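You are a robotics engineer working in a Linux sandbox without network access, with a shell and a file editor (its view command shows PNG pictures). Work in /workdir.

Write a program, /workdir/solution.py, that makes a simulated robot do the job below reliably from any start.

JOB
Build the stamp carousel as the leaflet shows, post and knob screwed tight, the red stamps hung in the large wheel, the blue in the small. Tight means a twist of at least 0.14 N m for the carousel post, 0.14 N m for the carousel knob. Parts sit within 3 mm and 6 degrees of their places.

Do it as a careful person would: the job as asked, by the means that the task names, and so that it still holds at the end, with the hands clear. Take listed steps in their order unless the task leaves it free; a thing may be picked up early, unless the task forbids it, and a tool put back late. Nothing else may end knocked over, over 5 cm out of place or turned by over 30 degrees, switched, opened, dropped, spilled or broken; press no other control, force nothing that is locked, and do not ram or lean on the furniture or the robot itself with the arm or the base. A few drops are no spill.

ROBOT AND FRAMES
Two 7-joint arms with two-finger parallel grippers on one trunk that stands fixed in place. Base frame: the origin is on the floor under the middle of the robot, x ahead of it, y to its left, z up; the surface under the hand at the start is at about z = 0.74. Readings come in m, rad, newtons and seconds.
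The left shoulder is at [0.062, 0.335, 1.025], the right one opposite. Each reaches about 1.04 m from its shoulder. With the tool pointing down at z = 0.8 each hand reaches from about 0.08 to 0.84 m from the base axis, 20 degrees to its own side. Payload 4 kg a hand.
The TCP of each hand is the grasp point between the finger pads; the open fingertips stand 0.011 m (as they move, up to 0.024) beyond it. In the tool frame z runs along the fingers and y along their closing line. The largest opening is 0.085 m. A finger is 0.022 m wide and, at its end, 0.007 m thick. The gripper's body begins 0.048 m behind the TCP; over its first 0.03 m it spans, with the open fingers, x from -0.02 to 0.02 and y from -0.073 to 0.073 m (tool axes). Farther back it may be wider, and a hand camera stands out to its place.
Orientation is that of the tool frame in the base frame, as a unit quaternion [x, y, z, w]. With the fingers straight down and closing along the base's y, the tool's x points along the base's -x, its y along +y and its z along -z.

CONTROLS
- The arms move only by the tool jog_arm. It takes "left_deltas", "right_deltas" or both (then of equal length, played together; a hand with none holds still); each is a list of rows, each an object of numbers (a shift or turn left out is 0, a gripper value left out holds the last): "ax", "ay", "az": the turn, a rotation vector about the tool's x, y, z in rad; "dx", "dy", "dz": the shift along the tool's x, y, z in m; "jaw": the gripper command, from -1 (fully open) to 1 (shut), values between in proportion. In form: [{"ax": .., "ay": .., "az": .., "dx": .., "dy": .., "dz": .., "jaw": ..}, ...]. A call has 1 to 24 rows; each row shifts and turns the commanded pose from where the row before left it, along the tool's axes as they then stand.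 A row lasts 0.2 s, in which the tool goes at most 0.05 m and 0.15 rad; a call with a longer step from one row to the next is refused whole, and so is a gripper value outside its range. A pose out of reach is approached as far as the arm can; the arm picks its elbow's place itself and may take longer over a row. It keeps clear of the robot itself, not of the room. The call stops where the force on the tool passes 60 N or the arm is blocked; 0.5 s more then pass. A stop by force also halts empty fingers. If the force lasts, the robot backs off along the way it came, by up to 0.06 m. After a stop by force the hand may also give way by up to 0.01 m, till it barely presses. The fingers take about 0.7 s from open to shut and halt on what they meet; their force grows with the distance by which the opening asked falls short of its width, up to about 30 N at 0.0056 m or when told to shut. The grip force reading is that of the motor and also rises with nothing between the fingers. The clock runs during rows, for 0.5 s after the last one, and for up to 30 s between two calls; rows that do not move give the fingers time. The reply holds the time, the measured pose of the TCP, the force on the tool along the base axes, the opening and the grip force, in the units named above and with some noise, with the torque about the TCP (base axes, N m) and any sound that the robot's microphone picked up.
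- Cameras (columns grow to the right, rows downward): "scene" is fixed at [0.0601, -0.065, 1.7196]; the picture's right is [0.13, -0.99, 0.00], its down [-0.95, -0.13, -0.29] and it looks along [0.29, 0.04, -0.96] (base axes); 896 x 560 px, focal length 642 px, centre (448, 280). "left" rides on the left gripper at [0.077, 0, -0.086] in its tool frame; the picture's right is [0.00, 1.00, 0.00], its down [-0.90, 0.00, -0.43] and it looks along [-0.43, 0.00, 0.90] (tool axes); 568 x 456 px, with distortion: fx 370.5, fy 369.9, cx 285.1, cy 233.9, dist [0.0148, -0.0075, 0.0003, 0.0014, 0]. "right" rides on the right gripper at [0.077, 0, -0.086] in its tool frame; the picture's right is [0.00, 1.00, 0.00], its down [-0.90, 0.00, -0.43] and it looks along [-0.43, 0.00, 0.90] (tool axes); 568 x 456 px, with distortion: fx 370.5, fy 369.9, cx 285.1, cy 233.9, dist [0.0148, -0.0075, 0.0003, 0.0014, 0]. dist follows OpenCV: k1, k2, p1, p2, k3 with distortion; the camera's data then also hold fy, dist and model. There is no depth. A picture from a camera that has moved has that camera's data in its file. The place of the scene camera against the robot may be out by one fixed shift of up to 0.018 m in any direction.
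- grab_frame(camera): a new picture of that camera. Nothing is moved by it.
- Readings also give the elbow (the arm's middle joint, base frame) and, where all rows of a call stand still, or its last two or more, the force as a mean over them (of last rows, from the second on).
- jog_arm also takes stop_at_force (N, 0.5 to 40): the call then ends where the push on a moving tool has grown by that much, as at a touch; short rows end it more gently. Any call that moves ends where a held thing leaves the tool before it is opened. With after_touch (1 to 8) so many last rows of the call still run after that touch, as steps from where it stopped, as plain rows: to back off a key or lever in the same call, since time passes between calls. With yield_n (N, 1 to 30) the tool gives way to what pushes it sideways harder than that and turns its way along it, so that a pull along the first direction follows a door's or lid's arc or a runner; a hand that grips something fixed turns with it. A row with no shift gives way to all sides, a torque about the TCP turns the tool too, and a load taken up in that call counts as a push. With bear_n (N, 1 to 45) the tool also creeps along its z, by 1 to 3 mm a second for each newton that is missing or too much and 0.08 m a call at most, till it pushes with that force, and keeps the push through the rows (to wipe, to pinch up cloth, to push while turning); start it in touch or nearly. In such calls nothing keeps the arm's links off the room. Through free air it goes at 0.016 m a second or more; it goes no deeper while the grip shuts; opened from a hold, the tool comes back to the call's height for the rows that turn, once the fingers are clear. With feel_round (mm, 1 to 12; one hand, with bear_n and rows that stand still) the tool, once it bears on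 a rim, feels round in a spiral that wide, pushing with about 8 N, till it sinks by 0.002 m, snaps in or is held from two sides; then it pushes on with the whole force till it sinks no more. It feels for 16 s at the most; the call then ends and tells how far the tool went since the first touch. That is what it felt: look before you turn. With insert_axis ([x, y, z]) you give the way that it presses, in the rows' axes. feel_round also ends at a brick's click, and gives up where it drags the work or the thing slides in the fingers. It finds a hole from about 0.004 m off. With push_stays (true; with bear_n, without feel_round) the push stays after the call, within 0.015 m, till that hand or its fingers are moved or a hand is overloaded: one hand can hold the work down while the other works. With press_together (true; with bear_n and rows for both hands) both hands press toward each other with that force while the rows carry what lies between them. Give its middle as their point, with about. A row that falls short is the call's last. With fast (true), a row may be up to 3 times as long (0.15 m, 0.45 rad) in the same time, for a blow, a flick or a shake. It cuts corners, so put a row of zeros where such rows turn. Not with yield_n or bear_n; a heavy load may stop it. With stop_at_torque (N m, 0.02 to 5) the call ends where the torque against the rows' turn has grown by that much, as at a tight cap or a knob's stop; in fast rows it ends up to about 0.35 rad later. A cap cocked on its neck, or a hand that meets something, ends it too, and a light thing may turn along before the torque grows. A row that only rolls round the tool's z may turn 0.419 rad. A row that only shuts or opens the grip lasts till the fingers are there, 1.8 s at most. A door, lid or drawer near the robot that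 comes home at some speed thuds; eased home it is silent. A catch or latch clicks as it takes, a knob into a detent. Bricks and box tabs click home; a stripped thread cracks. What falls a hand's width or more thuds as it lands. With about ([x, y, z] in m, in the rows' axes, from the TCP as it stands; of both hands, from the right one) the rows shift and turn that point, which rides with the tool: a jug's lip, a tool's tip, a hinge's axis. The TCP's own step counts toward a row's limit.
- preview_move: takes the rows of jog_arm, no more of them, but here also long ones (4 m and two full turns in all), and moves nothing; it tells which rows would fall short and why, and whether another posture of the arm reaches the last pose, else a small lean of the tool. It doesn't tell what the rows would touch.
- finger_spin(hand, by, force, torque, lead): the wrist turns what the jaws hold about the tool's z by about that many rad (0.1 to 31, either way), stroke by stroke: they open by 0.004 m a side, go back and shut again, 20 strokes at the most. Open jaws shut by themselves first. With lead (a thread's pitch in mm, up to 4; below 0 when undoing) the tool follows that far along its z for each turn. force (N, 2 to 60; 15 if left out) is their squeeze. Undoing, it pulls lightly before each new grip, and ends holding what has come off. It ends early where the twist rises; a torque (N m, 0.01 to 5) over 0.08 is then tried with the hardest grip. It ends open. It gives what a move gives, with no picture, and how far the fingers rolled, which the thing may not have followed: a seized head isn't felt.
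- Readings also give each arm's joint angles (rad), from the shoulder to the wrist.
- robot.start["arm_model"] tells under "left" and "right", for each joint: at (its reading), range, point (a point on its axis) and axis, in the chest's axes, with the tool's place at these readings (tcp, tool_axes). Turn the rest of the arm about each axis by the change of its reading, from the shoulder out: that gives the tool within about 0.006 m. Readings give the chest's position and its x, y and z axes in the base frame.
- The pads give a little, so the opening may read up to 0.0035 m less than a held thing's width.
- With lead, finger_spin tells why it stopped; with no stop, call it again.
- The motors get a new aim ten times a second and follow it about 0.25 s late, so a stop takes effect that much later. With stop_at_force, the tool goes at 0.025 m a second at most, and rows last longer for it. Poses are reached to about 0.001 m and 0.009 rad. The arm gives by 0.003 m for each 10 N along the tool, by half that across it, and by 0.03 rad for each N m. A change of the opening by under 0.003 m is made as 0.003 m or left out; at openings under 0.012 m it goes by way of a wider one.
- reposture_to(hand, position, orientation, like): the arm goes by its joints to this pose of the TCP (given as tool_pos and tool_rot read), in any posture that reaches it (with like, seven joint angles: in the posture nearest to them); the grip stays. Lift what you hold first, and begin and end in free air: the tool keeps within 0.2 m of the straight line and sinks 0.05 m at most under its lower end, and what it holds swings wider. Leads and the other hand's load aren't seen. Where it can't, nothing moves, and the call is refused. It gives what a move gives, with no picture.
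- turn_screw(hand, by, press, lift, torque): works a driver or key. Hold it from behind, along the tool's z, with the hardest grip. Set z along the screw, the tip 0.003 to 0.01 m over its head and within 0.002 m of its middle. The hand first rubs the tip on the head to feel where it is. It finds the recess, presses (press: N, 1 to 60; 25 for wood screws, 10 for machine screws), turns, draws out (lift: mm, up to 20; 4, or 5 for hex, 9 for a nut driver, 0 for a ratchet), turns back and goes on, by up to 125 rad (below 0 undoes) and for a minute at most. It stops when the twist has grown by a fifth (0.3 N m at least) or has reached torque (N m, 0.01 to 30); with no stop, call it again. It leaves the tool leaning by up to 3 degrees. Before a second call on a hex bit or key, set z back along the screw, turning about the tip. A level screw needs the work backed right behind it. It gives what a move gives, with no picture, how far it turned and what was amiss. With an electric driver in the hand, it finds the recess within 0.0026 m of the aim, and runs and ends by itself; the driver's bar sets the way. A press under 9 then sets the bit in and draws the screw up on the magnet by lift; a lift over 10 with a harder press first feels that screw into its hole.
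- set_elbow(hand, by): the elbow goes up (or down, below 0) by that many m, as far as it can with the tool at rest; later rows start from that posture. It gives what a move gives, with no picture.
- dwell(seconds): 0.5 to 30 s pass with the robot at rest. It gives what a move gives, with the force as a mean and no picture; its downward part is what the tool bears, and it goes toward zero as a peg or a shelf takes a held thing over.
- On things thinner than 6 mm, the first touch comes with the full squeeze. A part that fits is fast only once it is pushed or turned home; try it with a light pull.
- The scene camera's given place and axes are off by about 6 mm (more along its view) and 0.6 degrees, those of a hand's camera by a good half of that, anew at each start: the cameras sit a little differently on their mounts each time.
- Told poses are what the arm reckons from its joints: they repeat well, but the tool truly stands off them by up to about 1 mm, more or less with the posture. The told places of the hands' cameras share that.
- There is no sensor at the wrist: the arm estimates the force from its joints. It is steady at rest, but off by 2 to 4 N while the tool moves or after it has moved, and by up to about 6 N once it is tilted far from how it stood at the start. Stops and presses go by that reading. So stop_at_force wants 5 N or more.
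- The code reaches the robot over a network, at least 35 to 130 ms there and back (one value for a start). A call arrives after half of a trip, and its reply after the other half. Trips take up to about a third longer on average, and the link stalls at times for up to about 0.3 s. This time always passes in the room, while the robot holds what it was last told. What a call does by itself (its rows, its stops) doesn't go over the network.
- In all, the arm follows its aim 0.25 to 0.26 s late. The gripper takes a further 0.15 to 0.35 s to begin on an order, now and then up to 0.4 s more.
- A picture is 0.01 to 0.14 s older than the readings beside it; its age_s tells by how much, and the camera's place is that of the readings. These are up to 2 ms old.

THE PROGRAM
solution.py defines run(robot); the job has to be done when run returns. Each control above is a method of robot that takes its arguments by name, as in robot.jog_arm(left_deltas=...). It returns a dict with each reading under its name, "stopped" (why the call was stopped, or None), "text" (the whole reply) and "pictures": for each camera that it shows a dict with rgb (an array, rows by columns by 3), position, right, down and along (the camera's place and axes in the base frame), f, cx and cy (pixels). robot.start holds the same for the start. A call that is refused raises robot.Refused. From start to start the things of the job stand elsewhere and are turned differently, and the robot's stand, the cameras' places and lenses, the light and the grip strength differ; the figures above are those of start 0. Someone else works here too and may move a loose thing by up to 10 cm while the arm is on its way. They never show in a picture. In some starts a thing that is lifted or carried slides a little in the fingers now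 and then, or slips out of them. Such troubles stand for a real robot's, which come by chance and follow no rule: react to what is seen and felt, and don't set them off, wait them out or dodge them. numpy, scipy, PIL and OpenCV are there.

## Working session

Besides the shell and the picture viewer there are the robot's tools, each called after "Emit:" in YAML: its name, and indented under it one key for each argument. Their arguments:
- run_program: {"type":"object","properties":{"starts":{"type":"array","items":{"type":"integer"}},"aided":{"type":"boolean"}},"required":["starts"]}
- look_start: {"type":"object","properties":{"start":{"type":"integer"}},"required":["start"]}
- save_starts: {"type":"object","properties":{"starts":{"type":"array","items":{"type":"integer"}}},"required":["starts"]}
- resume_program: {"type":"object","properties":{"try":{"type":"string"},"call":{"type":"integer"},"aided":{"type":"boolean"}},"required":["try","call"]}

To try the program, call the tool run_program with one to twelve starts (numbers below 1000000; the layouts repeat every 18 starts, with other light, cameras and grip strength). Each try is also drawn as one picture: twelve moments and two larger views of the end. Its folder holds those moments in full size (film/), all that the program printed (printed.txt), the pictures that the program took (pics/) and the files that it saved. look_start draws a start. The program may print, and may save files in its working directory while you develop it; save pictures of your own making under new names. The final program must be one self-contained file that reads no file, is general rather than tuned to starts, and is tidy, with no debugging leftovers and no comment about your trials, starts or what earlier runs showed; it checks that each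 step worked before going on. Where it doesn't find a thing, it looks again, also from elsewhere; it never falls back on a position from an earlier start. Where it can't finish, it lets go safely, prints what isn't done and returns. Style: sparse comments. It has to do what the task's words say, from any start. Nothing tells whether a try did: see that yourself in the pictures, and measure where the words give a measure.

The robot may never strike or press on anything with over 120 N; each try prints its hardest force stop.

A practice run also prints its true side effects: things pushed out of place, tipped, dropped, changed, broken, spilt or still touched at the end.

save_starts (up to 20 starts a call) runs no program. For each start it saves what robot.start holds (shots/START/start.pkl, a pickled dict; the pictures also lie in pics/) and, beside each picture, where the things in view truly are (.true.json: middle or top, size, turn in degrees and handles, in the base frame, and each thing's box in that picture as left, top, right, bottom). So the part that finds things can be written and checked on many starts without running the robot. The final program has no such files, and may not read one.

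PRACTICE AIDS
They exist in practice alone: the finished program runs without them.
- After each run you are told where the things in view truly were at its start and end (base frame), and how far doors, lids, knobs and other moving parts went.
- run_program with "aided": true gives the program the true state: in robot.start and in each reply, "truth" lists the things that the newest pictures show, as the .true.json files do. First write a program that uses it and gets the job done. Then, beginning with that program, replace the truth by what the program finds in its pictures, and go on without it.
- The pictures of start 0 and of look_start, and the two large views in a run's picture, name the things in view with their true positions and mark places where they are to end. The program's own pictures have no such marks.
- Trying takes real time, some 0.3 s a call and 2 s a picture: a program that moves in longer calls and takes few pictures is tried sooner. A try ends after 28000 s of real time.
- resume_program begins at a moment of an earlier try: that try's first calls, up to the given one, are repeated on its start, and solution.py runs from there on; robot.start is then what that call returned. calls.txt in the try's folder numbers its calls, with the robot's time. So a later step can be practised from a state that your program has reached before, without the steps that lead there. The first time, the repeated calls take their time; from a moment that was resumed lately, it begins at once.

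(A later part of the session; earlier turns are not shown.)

View /workdir/shots/0/pics/000_scene.png

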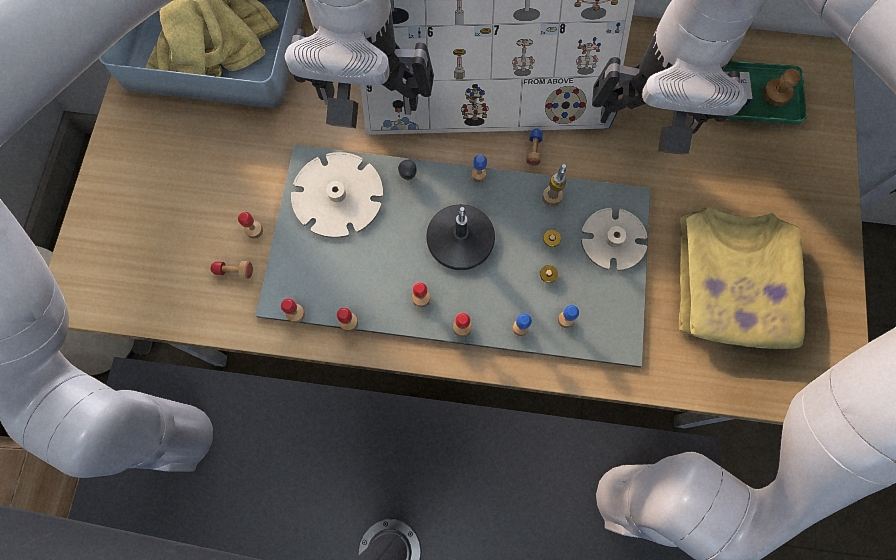

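```bash
cd /workdir; mkdir -p view; cat > mont.py <<'E'
import sys, cv2, numpy as np
def mont(files, cols, out, scale=1.0, crop=None, label=True):
    ims=[]
    for f in files:
        im=cv2.imread(f) if isinstance(f,str) else f
        if crop: im=im[crop[1]:crop[3],crop[0]:crop[2]]
        im=cv2.resize(im,None,fx=scale,fy=scale,interpolation=cv2.INTER_AREA if scale<1 else cv2.INTER_CUBIC)
        if label and isinstance(f,str): cv2.putText(im,f[-30:],(3,12),0,0.4,(0,255,255),1)
        ims.append(im)
    h=max(i.shape[0] for i in ims); w=max(i.shape[1] for i in ims)
    rows=(len(ims)+cols-1)//cols
    M=np.zeros((rows*h,cols*w,3),np.uint8)
    for k,i in enumerate(ims):
        r,c=divmod(k,cols); M[r*h:r*h+i.shape[0],c*w:c*w+i.shape[1]]=i
    cv2.imwrite(out,M)
if __name__=='__main__':
    mont(sys.argv[4:],int(sys.argv[2]),sys.argv[1],float(sys.argv[3]))
E
python3 -c "
from mont import mont
for j in range(3):
    mont([f'shots/{i}/pics/000_scene.png' for i in range(6*j,6*j+6)],2,f'view/m{j}.png',1.0,(0,0,896,450))
"
python3 - <<'E'
import json
for i in range(18):
    T={}
    for c in ['scene','left','right']:
        for t in json.load(open(f'/workdir/shots/{i}/pics/000_{c}.true.json'))['things']:
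            T[(t['name'],tuple(t['centre']))]=t
    print('---',i)
    for k in sorted(T):
        t=T[k]; print('  ',t['name'],t['centre'],t['size'],t['yaw'],t['tilt'],t['foot_top_z'], {a:b for a,b in t.items() if a not in('name','centre','size','yaw','tilt','foot_top_z','box')} or '')
E
```

```text
--- 0
   blue knob stamp [0.287, -0.15, 0.78] [0.024, 0.024, 0.062] -147.0 0 [0.749, 0.811] 
   blue knob stamp [0.309, -0.218, 0.78] [0.024, 0.024, 0.062] 13.0 0 [0.749, 0.811] 
   blue knob stamp [0.535, -0.056, 0.78] [0.024, 0.024, 0.062] -12.0 0 [0.749, 0.811] 
   blue knob stamp [0.602, -0.143, 0.751] [0.024, 0.024, 0.062] 88.0 91 [0.734, 0.769] 
   brass washer [0.378, -0.185, 0.759] [0.028, 0.028, 0.005] -90.0 0 [0.757, 0.762] 
   brass washer [0.438, -0.185, 0.759] [0.028, 0.028, 0.005] -90.0 0 [0.757, 0.762] 
   carousel knob [0.521, 0.06, 0.765] [0.03, 0.03, 0.033] 170.0 0 [0.749, 0.782] 
   carousel post [0.513, -0.18, 0.806] [0.025, 0.025, 0.114] 90.0 0 [0.749, 0.863] 
   large wheel [0.471, 0.17, 0.76] [0.149, 0.15, 0.022] -90.0 0 [0.749, 0.771] 
   red knob stamp [0.261, 0.113, 0.78] [0.028, 0.028, 0.062] 114.0 0 [0.749, 0.811] 
   red knob stamp [0.264, 0.197, 0.78] [0.028, 0.028, 0.062] -103.0 0 [0.749, 0.811] 
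   red knob stamp [0.276, -0.061, 0.78] [0.028, 0.028, 0.062] -23.0 0 [0.749, 0.811] 
   red knob stamp [0.314, 0.008, 0.78] [0.028, 0.028, 0.062] -167.0 0 [0.749, 0.811] 
   red knob stamp [0.322, 0.313, 0.752] [0.028, 0.028, 0.062] 22.0 94 [0.734, 0.771] 
   red knob stamp [0.394, 0.294, 0.771] [0.028, 0.028, 0.062] -115.0 0 [0.74, 0.802] 
   small wheel [0.453, -0.285, 0.76] [0.105, 0.105, 0.022] 1.0 0 [0.749, 0.771] 
--- 1
   blue knob stamp [0.318, -0.175, 0.751] [0.024, 0.024, 0.062] 91.0 91 [0.736, 0.766] 
   blue knob stamp [0.39, -0.104, 0.78] [0.024, 0.024, 0.062] 63.0 0 [0.749, 0.811] 
   blue knob stamp [0.503, -0.253, 0.78] [0.024, 0.024, 0.062] -3.0 0 [0.749, 0.811] 
   blue knob stamp [0.62, -0.112, 0.78] [0.024, 0.024, 0.062] -125.0 0 [0.749, 0.811] 
   brass washer [0.478, -0.185, 0.759] [0.028, 0.028, 0.005] -90.0 0 [0.757, 0.762] 
   brass washer [0.538, -0.185, 0.759] [0.028, 0.028, 0.005] -90.0 0 [0.757, 0.762] 
   carousel knob [0.458, -0.274, 0.765] [0.03, 0.03, 0.033] 20.0 0 [0.749, 0.782] 
   carousel post [0.613, -0.18, 0.806] [0.025, 0.025, 0.114] 90.0 0 [0.749, 0.863] 
   large wheel [0.563, 0.197, 0.76] [0.149, 0.15, 0.022] -2.0 0 [0.749, 0.771] 
   red knob stamp [0.357, 0.024, 0.78] [0.028, 0.028, 0.062] -161.0 0 [0.749, 0.811] 
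   red knob stamp [0.383, 0.213, 0.78] [0.028, 0.028, 0.062] 80.0 0 [0.749, 0.811] 
   red knob stamp [0.384, 0.289, 0.771] [0.028, 0.028, 0.062] -95.0 0 [0.74, 0.802] 
   red knob stamp [0.432, 0.082, 0.78] [0.028, 0.028, 0.062] 120.0 0 [0.749, 0.811] 
   red knob stamp [0.448, 0.165, 0.78] [0.028, 0.028, 0.062] -90.0 0 [0.749, 0.811] 
   red knob stamp [0.65, 0.04, 0.78] [0.028, 0.028, 0.062] -165.0 0 [0.749, 0.811] 
   small wheel [0.583, -0.275, 0.76] [0.105, 0.105, 0.022] -90.0 0 [0.749, 0.771] 
--- 2
   blue knob stamp [0.394, -0.25, 0.78] [0.024, 0.024, 0.062] -60.0 0 [0.749, 0.811] 
   blue knob stamp [0.44, -0.367, 0.78] [0.024, 0.024, 0.062] -145.0 0 [0.749, 0.811] 
   blue knob stamp [0.492, -0.338, 0.78] [0.024, 0.024, 0.062] 74.0 0 [0.749, 0.811] 
   blue knob stamp [0.667, -0.173, 0.771] [0.024, 0.024, 0.062] 80.0 0 [0.74, 0.802] 
   brass washer [0.478, -0.235, 0.759] [0.028, 0.028, 0.005] -90.0 0 [0.757, 0.762] 
   brass washer [0.538, -0.235, 0.759] [0.028, 0.028, 0.005] -90.0 0 [0.757, 0.762] 
   carousel knob [0.456, 0.048, 0.765] [0.03, 0.03, 0.033] -153.0 0 [0.749, 0.782] 
   carousel post [0.613, -0.23, 0.806] [0.025, 0.025, 0.114] 90.0 0 [0.749, 0.863] 
   large wheel [0.571, 0.12, 0.76] [0.149, 0.15, 0.022] -90.0 0 [0.749, 0.771] 
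   red knob stamp [0.365, 0.195, 0.78] [0.028, 0.028, 0.062] 85.0 0 [0.749, 0.811] 
   red knob stamp [0.366, 0.246, 0.771] [0.028, 0.028, 0.062] -30.0 0 [0.74, 0.802] 
   red knob stamp [0.388, -0.015, 0.78] [0.028, 0.028, 0.062] -167.0 0 [0.749, 0.811] 
   red knob stamp [0.394, 0.098, 0.78] [0.028, 0.028, 0.062] -22.0 0 [0.749, 0.811] 
   red knob stamp [0.539, -0.19, 0.78] [0.028, 0.028, 0.062] -158.0 0 [0.749, 0.811] 
   red knob stamp [0.61, -0.045, 0.78] [0.028, 0.028, 0.062] 104.0 0 [0.749, 0.811] 
   small wheel [0.582, -0.341, 0.76] [0.105, 0.105, 0.022] -177.0 0 [0.749, 0.771] 
--- 3
   blue knob stamp [0.338, -0.23, 0.771] [0.024, 0.024, 0.062] 39.0 0 [0.74, 0.802] 
   blue knob stamp [0.358, -0.009, 0.78] [0.024, 0.024, 0.062] 177.0 0 [0.749, 0.811] 
   blue knob stamp [0.394, -0.077, 0.78] [0.024, 0.024, 0.062] -46.0 0 [0.749, 0.811] 
   blue knob stamp [0.395, 0.112, 0.78] [0.024, 0.024, 0.062] -171.0 0 [0.749, 0.811] 
   brass washer [0.478, -0.085, 0.759] [0.028, 0.028, 0.005] -90.0 0 [0.757, 0.762] 
   brass washer [0.538, -0.085, 0.759] [0.028, 0.028, 0.005] -90.0 0 [0.757, 0.762] 
   carousel knob [0.636, 0.055, 0.765] [0.03, 0.03, 0.033] -36.0 0 [0.749, 0.782] 
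   carousel post [0.613, -0.08, 0.806] [0.025, 0.025, 0.114] 90.0 0 [0.749, 0.863] 
   large wheel [0.571, 0.27, 0.76] [0.149, 0.15, 0.022] -90.0 0 [0.749, 0.771] 
   red knob stamp [0.379, 0.229, 0.78] [0.028, 0.028, 0.062] 145.0 0 [0.749, 0.811] 
   red knob stamp [0.428, -0.013, 0.78] [0.028, 0.028, 0.062] -155.0 0 [0.749, 0.811] 
   red knob stamp [0.468, 0.299, 0.78] [0.028, 0.028, 0.062] 97.0 0 [0.749, 0.811] 
   red knob stamp [0.475, 0.393, 0.771] [0.028, 0.028, 0.062] -170.0 0 [0.74, 0.802] 
   red knob stamp [0.532, -0.031, 0.78] [0.028, 0.028, 0.062] -127.0 0 [0.749, 0.811] 
   red knob stamp [0.63, -0.013, 0.78] [0.028, 0.028, 0.062] -158.0 0 [0.749, 0.811] 
   small wheel [0.501, -0.195, 0.76] [0.105, 0.105, 0.022] 4.0 0 [0.749, 0.771] 
--- 4
   blue knob stamp [0.239, -0.135, 0.771] [0.024, 0.024, 0.062] -88.0 0 [0.74, 0.802] 
   blue knob stamp [0.299, -0.229, 0.78] [0.024, 0.024, 0.062] -149.0 0 [0.749, 0.811] 
   blue knob stamp [0.312, -0.09, 0.78] [0.024, 0.024, 0.062] 101.0 0 [0.749, 0.811] 
   blue knob stamp [0.32, -0.028, 0.78] [0.024, 0.024, 0.062] -91.0 0 [0.749, 0.811] 
   brass washer [0.378, -0.085, 0.759] [0.028, 0.028, 0.005] -90.0 0 [0.757, 0.762] 
   brass washer [0.438, -0.085, 0.759] [0.028, 0.028, 0.005] -90.0 0 [0.757, 0.762] 
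   carousel knob [0.428, -0.038, 0.765] [0.03, 0.03, 0.033] -117.0 0 [0.749, 0.782] 
   carousel post [0.513, -0.08, 0.806] [0.025, 0.025, 0.114] 90.0 0 [0.749, 0.863] 
   large wheel [0.471, 0.27, 0.76] [0.149, 0.15, 0.022] -90.0 0 [0.749, 0.771] 
   red knob stamp [0.284, 0.4, 0.771] [0.028, 0.028, 0.062] -12.0 0 [0.74, 0.802] 
   red knob stamp [0.286, 0.046, 0.78] [0.028, 0.028, 0.062] 48.0 0 [0.749, 0.811] 
   red knob stamp [0.287, 0.149, 0.78] [0.028, 0.028, 0.062] -47.0 0 [0.749, 0.811] 
   red knob stamp [0.339, 0.4, 0.771] [0.028, 0.028, 0.062] 138.0 0 [0.74, 0.802] 
   red knob stamp [0.514, 0.154, 0.78] [0.028, 0.028, 0.062] -160.0 0 [0.749, 0.811] 
   red knob stamp [0.54, 0.077, 0.78] [0.028, 0.028, 0.062] 55.0 0 [0.749, 0.811] 
   small wheel [0.442, -0.191, 0.76] [0.105, 0.105, 0.022] 5.0 0 [0.749, 0.771] 
--- 5
   blue knob stamp [0.3, -0.203, 0.771] [0.024, 0.024, 0.062] -4.0 0 [0.74, 0.802] 
   blue knob stamp [0.307, -0.139, 0.78] [0.024, 0.024, 0.062] -11.0 0 [0.749, 0.811] 
   blue knob stamp [0.313, -0.035, 0.78] [0.024, 0.024, 0.062] -76.0 0 [0.749, 0.811] 
   blue knob stamp [0.386, 0.048, 0.78] [0.024, 0.024, 0.062] -21.0 0 [0.749, 0.811] 
   brass washer [0.428, -0.035, 0.759] [0.028, 0.028, 0.005] -90.0 0 [0.757, 0.762] 
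   brass washer [0.488, -0.035, 0.759] [0.028, 0.028, 0.005] -90.0 0 [0.757, 0.762] 
   carousel knob [0.381, -0.03, 0.765] [0.03, 0.03, 0.033] 98.0 0 [0.749, 0.782] 
   carousel post [0.563, -0.03, 0.806] [0.025, 0.025, 0.114] 90.0 0 [0.749, 0.863] 
   large wheel [0.513, 0.276, 0.76] [0.149, 0.15, 0.022] -174.0 0 [0.749, 0.771] 
   red knob stamp [0.32, 0.082, 0.78] [0.028, 0.028, 0.062] 94.0 0 [0.749, 0.811] 
   red knob stamp [0.338, 0.315, 0.78] [0.028, 0.028, 0.062] -90.0 0 [0.749, 0.811] 
   red knob stamp [0.346, 0.407, 0.78] [0.028, 0.028, 0.062] -153.0 0 [0.749, 0.811] 
   red knob stamp [0.393, 0.279, 0.78] [0.028, 0.028, 0.062] 44.0 0 [0.749, 0.811] 
   red knob stamp [0.41, 0.446, 0.771] [0.028, 0.028, 0.062] 23.0 0 [0.74, 0.802] 
   red knob stamp [0.638, 0.128, 0.752] [0.028, 0.028, 0.062] -86.0 94 [0.734, 0.771] 
   small wheel [0.533, -0.125, 0.76] [0.105, 0.105, 0.022] -90.0 0 [0.749, 0.771] 
--- 6
   blue knob stamp [0.32, 0.151, 0.78] [0.024, 0.024, 0.062] 32.0 0 [0.749, 0.811] 
   blue knob stamp [0.338, -0.102, 0.78] [0.024, 0.024, 0.062] -136.0 0 [0.749, 0.811] 
   blue knob stamp [0.381, -0.161, 0.78] [0.024, 0.024, 0.062] 3.0 0 [0.749, 0.811] 
   blue knob stamp [0.446, -0.127, 0.78] [0.024, 0.024, 0.062] 117.0 0 [0.749, 0.811] 
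   brass washer [0.428, -0.035, 0.759] [0.028, 0.028, 0.005] -90.0 0 [0.757, 0.762] 
   brass washer [0.488, -0.035, 0.759] [0.028, 0.028, 0.005] -90.0 0 [0.757, 0.762] 
   carousel knob [0.288, 0.095, 0.756] [0.03, 0.03, 0.033] -46.0 0 [0.74, 0.773] 
   carousel post [0.563, -0.03, 0.806] [0.025, 0.025, 0.114] 90.0 0 [0.749, 0.863] 
   large wheel [0.542, 0.27, 0.76] [0.149, 0.15, 0.022] -92.0 0 [0.749, 0.771] 
   red knob stamp [0.315, 0.438, 0.771] [0.028, 0.028, 0.062] -26.0 0 [0.74, 0.802] 
   red knob stamp [0.344, 0.251, 0.78] [0.028, 0.028, 0.062] -150.0 0 [0.749, 0.811] 
   red knob stamp [0.398, 0.315, 0.78] [0.028, 0.028, 0.062] -90.0 0 [0.749, 0.811] 
   red knob stamp [0.41, 0.016, 0.78] [0.028, 0.028, 0.062] -134.0 0 [0.749, 0.811] 
   red knob stamp [0.503, 0.451, 0.771] [0.028, 0.028, 0.062] 155.0 0 [0.74, 0.802] 
   red knob stamp [0.558, 0.138, 0.78] [0.028, 0.028, 0.062] -170.0 0 [0.749, 0.811] 
   small wheel [0.533, -0.125, 0.76] [0.105, 0.105, 0.022] -90.0 0 [0.749, 0.771] 
--- 7
   blue knob stamp [0.312, 0.055, 0.78] [0.024, 0.024, 0.062] 93.0 0 [0.749, 0.811] 
   blue knob stamp [0.335, -0.04, 0.78] [0.024, 0.024, 0.062] 128.0 0 [0.749, 0.811] 
   blue knob stamp [0.368, 0.053, 0.78] [0.024, 0.024, 0.062] 135.0 0 [0.749, 0.811] 
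   blue knob stamp [0.403, -0.155, 0.78] [0.024, 0.024, 0.062] -90.0 0 [0.749, 0.811] 
   brass washer [0.428, -0.035, 0.759] [0.028, 0.028, 0.005] -90.0 0 [0.757, 0.762] 
   brass washer [0.488, -0.035, 0.759] [0.028, 0.028, 0.005] -90.0 0 [0.757, 0.762] 
   carousel knob [0.305, -0.177, 0.765] [0.03, 0.03, 0.033] -12.0 0 [0.749, 0.782] 
   carousel post [0.563, -0.03, 0.806] [0.025, 0.025, 0.114] 90.0 0 [0.749, 0.863] 
   large wheel [0.521, 0.32, 0.76] [0.149, 0.15, 0.022] -90.0 0 [0.749, 0.771] 
   red knob stamp [0.316, 0.223, 0.78] [0.028, 0.028, 0.062] 160.0 0 [0.749, 0.811] 
   red knob stamp [0.341, 0.443, 0.771] [0.028, 0.028, 0.062] -134.0 0 [0.74, 0.802] 
   red knob stamp [0.35, 0.133, 0.78] [0.028, 0.028, 0.062] 12.0 0 [0.749, 0.811] 
   red knob stamp [0.377, 0.265, 0.78] [0.028, 0.028, 0.062] -17.0 0 [0.749, 0.811] 
   red knob stamp [0.405, 0.352, 0.78] [0.028, 0.028, 0.062] -116.0 0 [0.749, 0.811] 
   red knob stamp [0.505, 0.027, 0.78] [0.028, 0.028, 0.062] -90.0 0 [0.749, 0.811] 
   small wheel [0.533, -0.125, 0.76] [0.105, 0.105, 0.022] -90.0 0 [0.749, 0.771] 
--- 8
   blue knob stamp [0.317, -0.2, 0.78] [0.024, 0.024, 0.062] 39.0 0 [0.749, 0.811] 
   blue knob stamp [0.351, -0.31, 0.78] [0.024, 0.024, 0.062] 15.0 0 [0.749, 0.811] 
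   blue knob stamp [0.427, -0.371, 0.78] [0.024, 0.024, 0.062] -123.0 0 [0.749, 0.811] 
   blue knob stamp [0.499, -0.182, 0.78] [0.024, 0.024, 0.062] 149.0 0 [0.749, 0.811] 
   brass washer [0.428, -0.235, 0.759] [0.028, 0.028, 0.005] -90.0 0 [0.757, 0.762] 
   brass washer [0.488, -0.235, 0.759] [0.028, 0.028, 0.005] -90.0 0 [0.757, 0.762] 
   carousel knob [0.552, -0.001, 0.765] [0.03, 0.03, 0.033] 173.0 0 [0.749, 0.782] 
   carousel post [0.563, -0.23, 0.806] [0.025, 0.025, 0.114] 90.0 0 [0.749, 0.863] 
   large wheel [0.521, 0.12, 0.76] [0.149, 0.15, 0.022] -90.0 0 [0.749, 0.771] 
   red knob stamp [0.324, -0.124, 0.78] [0.028, 0.028, 0.062] -129.0 0 [0.749, 0.811] 
   red knob stamp [0.349, -0.009, 0.78] [0.028, 0.028, 0.062] 4.0 0 [0.749, 0.811] 
   red knob stamp [0.368, 0.245, 0.771] [0.028, 0.028, 0.062] 20.0 0 [0.74, 0.802] 
   red knob stamp [0.385, 0.097, 0.78] [0.028, 0.028, 0.062] 110.0 0 [0.749, 0.811] 
   red knob stamp [0.418, 0.189, 0.78] [0.028, 0.028, 0.062] 8.0 0 [0.749, 0.811] 
   red knob stamp [0.598, -0.006, 0.78] [0.028, 0.028, 0.062] -176.0 0 [0.749, 0.811] 
   small wheel [0.538, -0.346, 0.76] [0.105, 0.105, 0.022] -89.0 0 [0.749, 0.771] 
--- 9
   blue knob stamp [0.311, -0.073, 0.78] [0.024, 0.024, 0.062] 93.0 0 [0.749, 0.811] 
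   blue knob stamp [0.351, -0.032, 0.78] [0.024, 0.024, 0.062] -79.0 0 [0.749, 0.811] 
   blue knob stamp [0.442, -0.176, 0.78] [0.024, 0.024, 0.062] -171.0 0 [0.749, 0.811] 
   blue knob stamp [0.46, -0.089, 0.78] [0.024, 0.024, 0.062] 112.0 0 [0.749, 0.811] 
   brass washer [0.428, -0.135, 0.759] [0.028, 0.028, 0.005] -90.0 0 [0.757, 0.762] 
   brass washer [0.488, -0.135, 0.759] [0.028, 0.028, 0.005] -90.0 0 [0.757, 0.762] 
   carousel knob [0.355, 0.127, 0.765] [0.03, 0.03, 0.033] 122.0 0 [0.749, 0.782] 
   carousel post [0.563, -0.13, 0.806] [0.025, 0.025, 0.114] 90.0 0 [0.749, 0.863] 
   large wheel [0.521, 0.22, 0.76] [0.149, 0.15, 0.022] -90.0 0 [0.749, 0.771] 
   red knob stamp [0.313, 0.074, 0.78] [0.028, 0.028, 0.062] 151.0 0 [0.749, 0.811] 
   red knob stamp [0.315, 0.351, 0.771] [0.028, 0.028, 0.062] 153.0 0 [0.74, 0.802] 
   red knob stamp [0.338, 0.215, 0.78] [0.028, 0.028, 0.062] -90.0 0 [0.749, 0.811] 
   red knob stamp [0.404, 0.366, 0.752] [0.028, 0.028, 0.062] -158.0 94 [0.734, 0.771] 
   red knob stamp [0.578, 0.107, 0.78] [0.028, 0.028, 0.062] 145.0 0 [0.749, 0.811] 
   red knob stamp [0.642, -0.026, 0.766] [0.028, 0.028, 0.062] 21.0 62 [0.737, 0.794] 
   small wheel [0.544, -0.215, 0.76] [0.105, 0.105, 0.022] 178.0 0 [0.749, 0.771] 
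--- 10
   blue knob stamp [0.338, -0.004, 0.78] [0.024, 0.024, 0.062] 158.0 0 [0.749, 0.811] 
   blue knob stamp [0.34, -0.09, 0.78] [0.024, 0.024, 0.062] -14.0 0 [0.749, 0.811] 
   blue knob stamp [0.358, -0.215, 0.78] [0.024, 0.024, 0.062] 167.0 0 [0.749, 0.811] 
   blue knob stamp [0.384, -0.017, 0.78] [0.024, 0.024, 0.062] -70.0 0 [0.749, 0.811] 
   brass washer [0.428, -0.085, 0.759] [0.028, 0.028, 0.005] -90.0 0 [0.757, 0.762] 
   brass washer [0.488, -0.085, 0.759] [0.028, 0.028, 0.005] -90.0 0 [0.757, 0.762] 
   carousel knob [0.56, 0.09, 0.765] [0.03, 0.03, 0.033] -102.0 0 [0.749, 0.782] 
   carousel post [0.563, -0.08, 0.806] [0.025, 0.025, 0.114] 90.0 0 [0.749, 0.863] 
   large wheel [0.521, 0.27, 0.76] [0.149, 0.15, 0.022] -90.0 0 [0.749, 0.771] 
   red knob stamp [0.297, 0.375, 0.771] [0.028, 0.028, 0.062] 23.0 0 [0.74, 0.802] 
   red knob stamp [0.319, 0.15, 0.78] [0.028, 0.028, 0.062] -23.0 0 [0.749, 0.811] 
   red knob stamp [0.321, 0.062, 0.78] [0.028, 0.028, 0.062] 106.0 0 [0.749, 0.811] 
   red knob stamp [0.395, 0.183, 0.78] [0.028, 0.028, 0.062] 145.0 0 [0.749, 0.811] 
   red knob stamp [0.432, -0.035, 0.78] [0.028, 0.028, 0.062] -158.0 0 [0.749, 0.811] 
   red knob stamp [0.438, 0.39, 0.771] [0.028, 0.028, 0.062] 106.0 0 [0.74, 0.802] 
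   small wheel [0.503, -0.177, 0.76] [0.105, 0.105, 0.022] -179.0 0 [0.749, 0.771] 
--- 11
   blue knob stamp [0.37, -0.145, 0.78] [0.024, 0.024, 0.062] -3.0 0 [0.749, 0.811] 
   blue knob stamp [0.381, -0.22, 0.78] [0.024, 0.024, 0.062] -161.0 0 [0.749, 0.811] 
   blue knob stamp [0.4, -0.274, 0.78] [0.024, 0.024, 0.062] -52.0 0 [0.749, 0.811] 
   blue knob stamp [0.447, -0.179, 0.78] [0.024, 0.024, 0.062] 47.0 0 [0.749, 0.811] 
   brass washer [0.428, -0.135, 0.759] [0.028, 0.028, 0.005] -90.0 0 [0.757, 0.762] 
   brass washer [0.488, -0.135, 0.759] [0.028, 0.028, 0.005] -90.0 0 [0.757, 0.762] 
   carousel knob [0.305, -0.048, 0.765] [0.03, 0.03, 0.033] 29.0 0 [0.749, 0.782] 
   carousel post [0.563, -0.13, 0.806] [0.025, 0.025, 0.114] 90.0 0 [0.749, 0.863] 
   large wheel [0.521, 0.22, 0.76] [0.149, 0.15, 0.022] -90.0 0 [0.749, 0.771] 
   red knob stamp [0.316, 0.202, 0.78] [0.028, 0.028, 0.062] 138.0 0 [0.749, 0.811] 
   red knob stamp [0.349, 0.307, 0.78] [0.028, 0.028, 0.062] -61.0 0 [0.749, 0.811] 
   red knob stamp [0.356, 0.043, 0.78] [0.028, 0.028, 0.062] 99.0 0 [0.749, 0.811] 
   red knob stamp [0.376, -0.1, 0.78] [0.028, 0.028, 0.062] 0.0 0 [0.749, 0.811] 
   red knob stamp [0.415, 0.274, 0.78] [0.028, 0.028, 0.062] -90.0 0 [0.749, 0.811] 
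   red knob stamp [0.593, 0.088, 0.78] [0.028, 0.028, 0.062] -113.0 0 [0.749, 0.811] 
   small wheel [0.533, -0.225, 0.76] [0.105, 0.105, 0.022] -90.0 0 [0.749, 0.771] 
--- 12
   blue knob stamp [0.29, -0.253, 0.771] [0.024, 0.024, 0.062] -129.0 0 [0.74, 0.802] 
   blue knob stamp [0.317, 0.019, 0.78] [0.024, 0.024, 0.062] 165.0 0 [0.749, 0.811] 
   blue knob stamp [0.363, -0.204, 0.78] [0.024, 0.024, 0.062] -54.0 0 [0.749, 0.811] 
   blue knob stamp [0.58, -0.088, 0.78] [0.024, 0.024, 0.062] 171.0 0 [0.749, 0.811] 
   brass washer [0.428, -0.185, 0.759] [0.028, 0.028, 0.005] -90.0 0 [0.757, 0.762] 
   brass washer [0.488, -0.185, 0.759] [0.028, 0.028, 0.005] -90.0 0 [0.757, 0.762] 
   carousel knob [0.311, -0.129, 0.765] [0.03, 0.03, 0.033] 123.0 0 [0.749, 0.782] 
   carousel post [0.563, -0.18, 0.806] [0.025, 0.025, 0.114] 90.0 0 [0.749, 0.863] 
   large wheel [0.494, 0.154, 0.76] [0.149, 0.15, 0.022] 170.0 0 [0.749, 0.771] 
   red knob stamp [0.308, -0.034, 0.78] [0.028, 0.028, 0.062] 106.0 0 [0.749, 0.811] 
   red knob stamp [0.311, 0.085, 0.78] [0.028, 0.028, 0.062] 63.0 0 [0.749, 0.811] 
   red knob stamp [0.328, 0.179, 0.78] [0.028, 0.028, 0.062] -6.0 0 [0.749, 0.811] 
   red knob stamp [0.331, 0.307, 0.752] [0.028, 0.028, 0.062] 176.0 94 [0.731, 0.774] 
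   red knob stamp [0.421, 0.295, 0.771] [0.028, 0.028, 0.062] -30.0 0 [0.74, 0.802] 
   red knob stamp [0.572, -0.024, 0.78] [0.028, 0.028, 0.062] -127.0 0 [0.749, 0.811] 
   small wheel [0.533, -0.275, 0.76] [0.105, 0.105, 0.022] -90.0 0 [0.749, 0.771] 
--- 13
   blue knob stamp [0.362, -0.069, 0.78] [0.024, 0.024, 0.062] 67.0 0 [0.749, 0.811] 
   blue knob stamp [0.371, -0.224, 0.78] [0.024, 0.024, 0.062] -27.0 0 [0.749, 0.811] 
   blue knob stamp [0.501, -0.232, 0.78] [0.024, 0.024, 0.062] -99.0 0 [0.749, 0.811] 
   blue knob stamp [0.629, -0.024, 0.78] [0.024, 0.024, 0.062] 99.0 0 [0.749, 0.811] 
   brass washer [0.478, -0.085, 0.759] [0.028, 0.028, 0.005] -90.0 0 [0.757, 0.762] 
   brass washer [0.538, -0.085, 0.759] [0.028, 0.028, 0.005] -90.0 0 [0.757, 0.762] 
   carousel knob [0.723, 0.022, 0.758] [0.03, 0.03, 0.033] 84.0 117 [0.734, 0.782] 
   carousel post [0.613, -0.08, 0.806] [0.025, 0.025, 0.114] 90.0 0 [0.749, 0.863] 
   large wheel [0.571, 0.27, 0.76] [0.149, 0.15, 0.022] -90.0 0 [0.749, 0.771] 
   red knob stamp [0.375, 0.142, 0.78] [0.028, 0.028, 0.062] -20.0 0 [0.749, 0.811] 
   red knob stamp [0.404, 0.264, 0.78] [0.028, 0.028, 0.062] -49.0 0 [0.749, 0.811] 
   red knob stamp [0.41, -0.061, 0.78] [0.028, 0.028, 0.062] 70.0 0 [0.749, 0.811] 
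   red knob stamp [0.415, 0.375, 0.771] [0.028, 0.028, 0.062] -26.0 0 [0.74, 0.802] 
   red knob stamp [0.423, -0.108, 0.78] [0.028, 0.028, 0.062] 166.0 0 [0.749, 0.811] 
   red knob stamp [0.463, 0.475, 0.771] [0.028, 0.028, 0.062] 74.0 0 [0.74, 0.802] 
   small wheel [0.583, -0.175, 0.76] [0.105, 0.105, 0.022] -90.0 0 [0.749, 0.771] 
--- 14
   blue knob stamp [0.368, -0.121, 0.78] [0.024, 0.024, 0.062] -104.0 0 [0.749, 0.811] 
   blue knob stamp [0.392, -0.015, 0.78] [0.024, 0.024, 0.062] -104.0 0 [0.749, 0.811] 
   blue knob stamp [0.41, 0.056, 0.78] [0.024, 0.024, 0.062] -174.0 0 [0.749, 0.811] 
   blue knob stamp [0.438, -0.057, 0.78] [0.024, 0.024, 0.062] 86.0 0 [0.749, 0.811] 
   brass washer [0.478, -0.085, 0.759] [0.028, 0.028, 0.005] -90.0 0 [0.757, 0.762] 
   brass washer [0.538, -0.085, 0.759] [0.028, 0.028, 0.005] -90.0 0 [0.757, 0.762] 
   carousel knob [0.461, -0.221, 0.765] [0.03, 0.03, 0.033] -89.0 0 [0.749, 0.782] 
   carousel post [0.613, -0.08, 0.806] [0.025, 0.025, 0.114] 90.0 0 [0.749, 0.863] 
   large wheel [0.571, 0.27, 0.76] [0.149, 0.15, 0.022] -90.0 0 [0.749, 0.771] 
   red knob stamp [0.356, 0.034, 0.78] [0.028, 0.028, 0.062] 35.0 0 [0.749, 0.811] 
   red knob stamp [0.367, 0.324, 0.78] [0.028, 0.028, 0.062] 147.0 0 [0.749, 0.811] 
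   red knob stamp [0.386, 0.15, 0.78] [0.028, 0.028, 0.062] -162.0 0 [0.749, 0.811] 
   red knob stamp [0.45, 0.264, 0.78] [0.028, 0.028, 0.062] 78.0 0 [0.749, 0.811] 
   red knob stamp [0.454, 0.359, 0.78] [0.028, 0.028, 0.062] -62.0 0 [0.749, 0.811] 
   red knob stamp [0.623, 0.114, 0.78] [0.028, 0.028, 0.062] -71.0 0 [0.749, 0.811] 
   small wheel [0.583, -0.175, 0.76] [0.105, 0.105, 0.022] -90.0 0 [0.749, 0.771] 
--- 15
   blue knob stamp [0.311, -0.155, 0.78] [0.024, 0.024, 0.062] -105.0 0 [0.749, 0.811] 
   blue knob stamp [0.35, -0.33, 0.78] [0.024, 0.024, 0.062] -134.0 0 [0.749, 0.811] 
   blue knob stamp [0.404, -0.234, 0.78] [0.024, 0.024, 0.062] -116.0 0 [0.749, 0.811] 
   blue knob stamp [0.453, -0.143, 0.78] [0.024, 0.024, 0.062] 162.0 0 [0.749, 0.811] 
   brass washer [0.378, -0.185, 0.759] [0.028, 0.028, 0.005] -90.0 0 [0.757, 0.762] 
   brass washer [0.438, -0.185, 0.759] [0.028, 0.028, 0.005] -90.0 0 [0.757, 0.762] 
   carousel knob [0.426, -0.325, 0.765] [0.03, 0.03, 0.033] 78.0 0 [0.749, 0.782] 
   carousel post [0.513, -0.18, 0.806] [0.025, 0.025, 0.114] 90.0 0 [0.749, 0.863] 
   large wheel [0.471, 0.17, 0.76] [0.149, 0.15, 0.022] -90.0 0 [0.749, 0.771] 
   red knob stamp [0.294, 0.15, 0.78] [0.028, 0.028, 0.062] -13.0 0 [0.749, 0.811] 
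   red knob stamp [0.295, -0.005, 0.78] [0.028, 0.028, 0.062] 42.0 0 [0.749, 0.811] 
   red knob stamp [0.297, -0.077, 0.78] [0.028, 0.028, 0.062] 140.0 0 [0.749, 0.811] 
   red knob stamp [0.324, 0.208, 0.78] [0.028, 0.028, 0.062] 141.0 0 [0.749, 0.811] 
   red knob stamp [0.351, 0.153, 0.78] [0.028, 0.028, 0.062] 157.0 0 [0.749, 0.811] 
   red knob stamp [0.547, 0.285, 0.771] [0.028, 0.028, 0.062] 132.0 0 [0.74, 0.802] 
   small wheel [0.524, -0.289, 0.76] [0.105, 0.105, 0.022] 89.0 0 [0.749, 0.771] 
--- 16
   blue knob stamp [0.34, -0.151, 0.771] [0.024, 0.024, 0.062] -66.0 0 [0.74, 0.802] 
   blue knob stamp [0.36, -0.216, 0.78] [0.024, 0.024, 0.062] 150.0 0 [0.749, 0.811] 
   blue knob stamp [0.387, -0.074, 0.78] [0.024, 0.024, 0.062] 66.0 0 [0.749, 0.811] 
   blue knob stamp [0.468, -0.197, 0.78] [0.024, 0.024, 0.062] 64.0 0 [0.749, 0.811] 
   brass washer [0.478, -0.085, 0.759] [0.028, 0.028, 0.005] -90.0 0 [0.757, 0.762] 
   brass washer [0.538, -0.085, 0.759] [0.028, 0.028, 0.005] -90.0 0 [0.757, 0.762] 
   carousel knob [0.355, 0.06, 0.765] [0.03, 0.03, 0.033] 87.0 0 [0.749, 0.782] 
   carousel post [0.613, -0.08, 0.806] [0.025, 0.025, 0.114] 90.0 0 [0.749, 0.863] 
   large wheel [0.571, 0.27, 0.76] [0.149, 0.15, 0.022] -90.0 0 [0.749, 0.771] 
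   red knob stamp [0.352, 0.398, 0.771] [0.028, 0.028, 0.062] -109.0 0 [0.74, 0.802] 
   red knob stamp [0.371, -0.006, 0.78] [0.028, 0.028, 0.062] -162.0 0 [0.749, 0.811] 
   red knob stamp [0.397, 0.198, 0.78] [0.028, 0.028, 0.062] -91.0 0 [0.749, 0.811] 
   red knob stamp [0.421, 0.0, 0.78] [0.028, 0.028, 0.062] -63.0 0 [0.749, 0.811] 
   red knob stamp [0.449, 0.395, 0.771] [0.028, 0.028, 0.062] -164.0 0 [0.74, 0.802] 
   red knob stamp [0.637, 0.067, 0.78] [0.028, 0.028, 0.062] 104.0 0 [0.749, 0.811] 
   small wheel [0.583, -0.175, 0.76] [0.105, 0.105, 0.022] -90.0 0 [0.749, 0.771] 
--- 17
   blue knob stamp [0.428, -0.094, 0.78] [0.024, 0.024, 0.062] 126.0 0 [0.749, 0.811] 
   blue knob stamp [0.451, -0.141, 0.78] [0.024, 0.024, 0.062] -28.0 0 [0.749, 0.811] 
   blue knob stamp [0.482, -0.046, 0.78] [0.024, 0.024, 0.062] 176.0 0 [0.749, 0.811] 
   blue knob stamp [0.524, -0.267, 0.78] [0.024, 0.024, 0.062] -33.0 0 [0.749, 0.811] 
   brass washer [0.528, -0.135, 0.759] [0.028, 0.028, 0.005] -90.0 0 [0.757, 0.762] 
   brass washer [0.588, -0.135, 0.759] [0.028, 0.028, 0.005] -90.0 0 [0.757, 0.762] 
   carousel knob [0.389, 0.085, 0.756] [0.03, 0.03, 0.033] -160.0 0 [0.74, 0.773] 
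   carousel post [0.663, -0.13, 0.806] [0.025, 0.025, 0.114] 90.0 0 [0.749, 0.863] 
   large wheel [0.621, 0.22, 0.76] [0.149, 0.15, 0.022] -90.0 0 [0.749, 0.771] 
   red knob stamp [0.426, 0.177, 0.78] [0.028, 0.028, 0.062] 139.0 0 [0.749, 0.811] 
   red knob stamp [0.427, -0.034, 0.78] [0.028, 0.028, 0.062] 36.0 0 [0.749, 0.811] 
   red knob stamp [0.47, 0.345, 0.771] [0.028, 0.028, 0.062] -112.0 0 [0.74, 0.802] 
   red knob stamp [0.582, 0.351, 0.771] [0.028, 0.028, 0.062] 72.0 0 [0.74, 0.802] 
   red knob stamp [0.667, 0.1, 0.78] [0.028, 0.028, 0.062] -72.0 0 [0.749, 0.811] 
   red knob stamp [0.676, 0.027, 0.78] [0.028, 0.028, 0.062] 52.0 0 [0.749, 0.811] 
   small wheel [0.633, -0.225, 0.76] [0.105, 0.105, 0.022] -90.0 0 [0.749, 0.771] 
```

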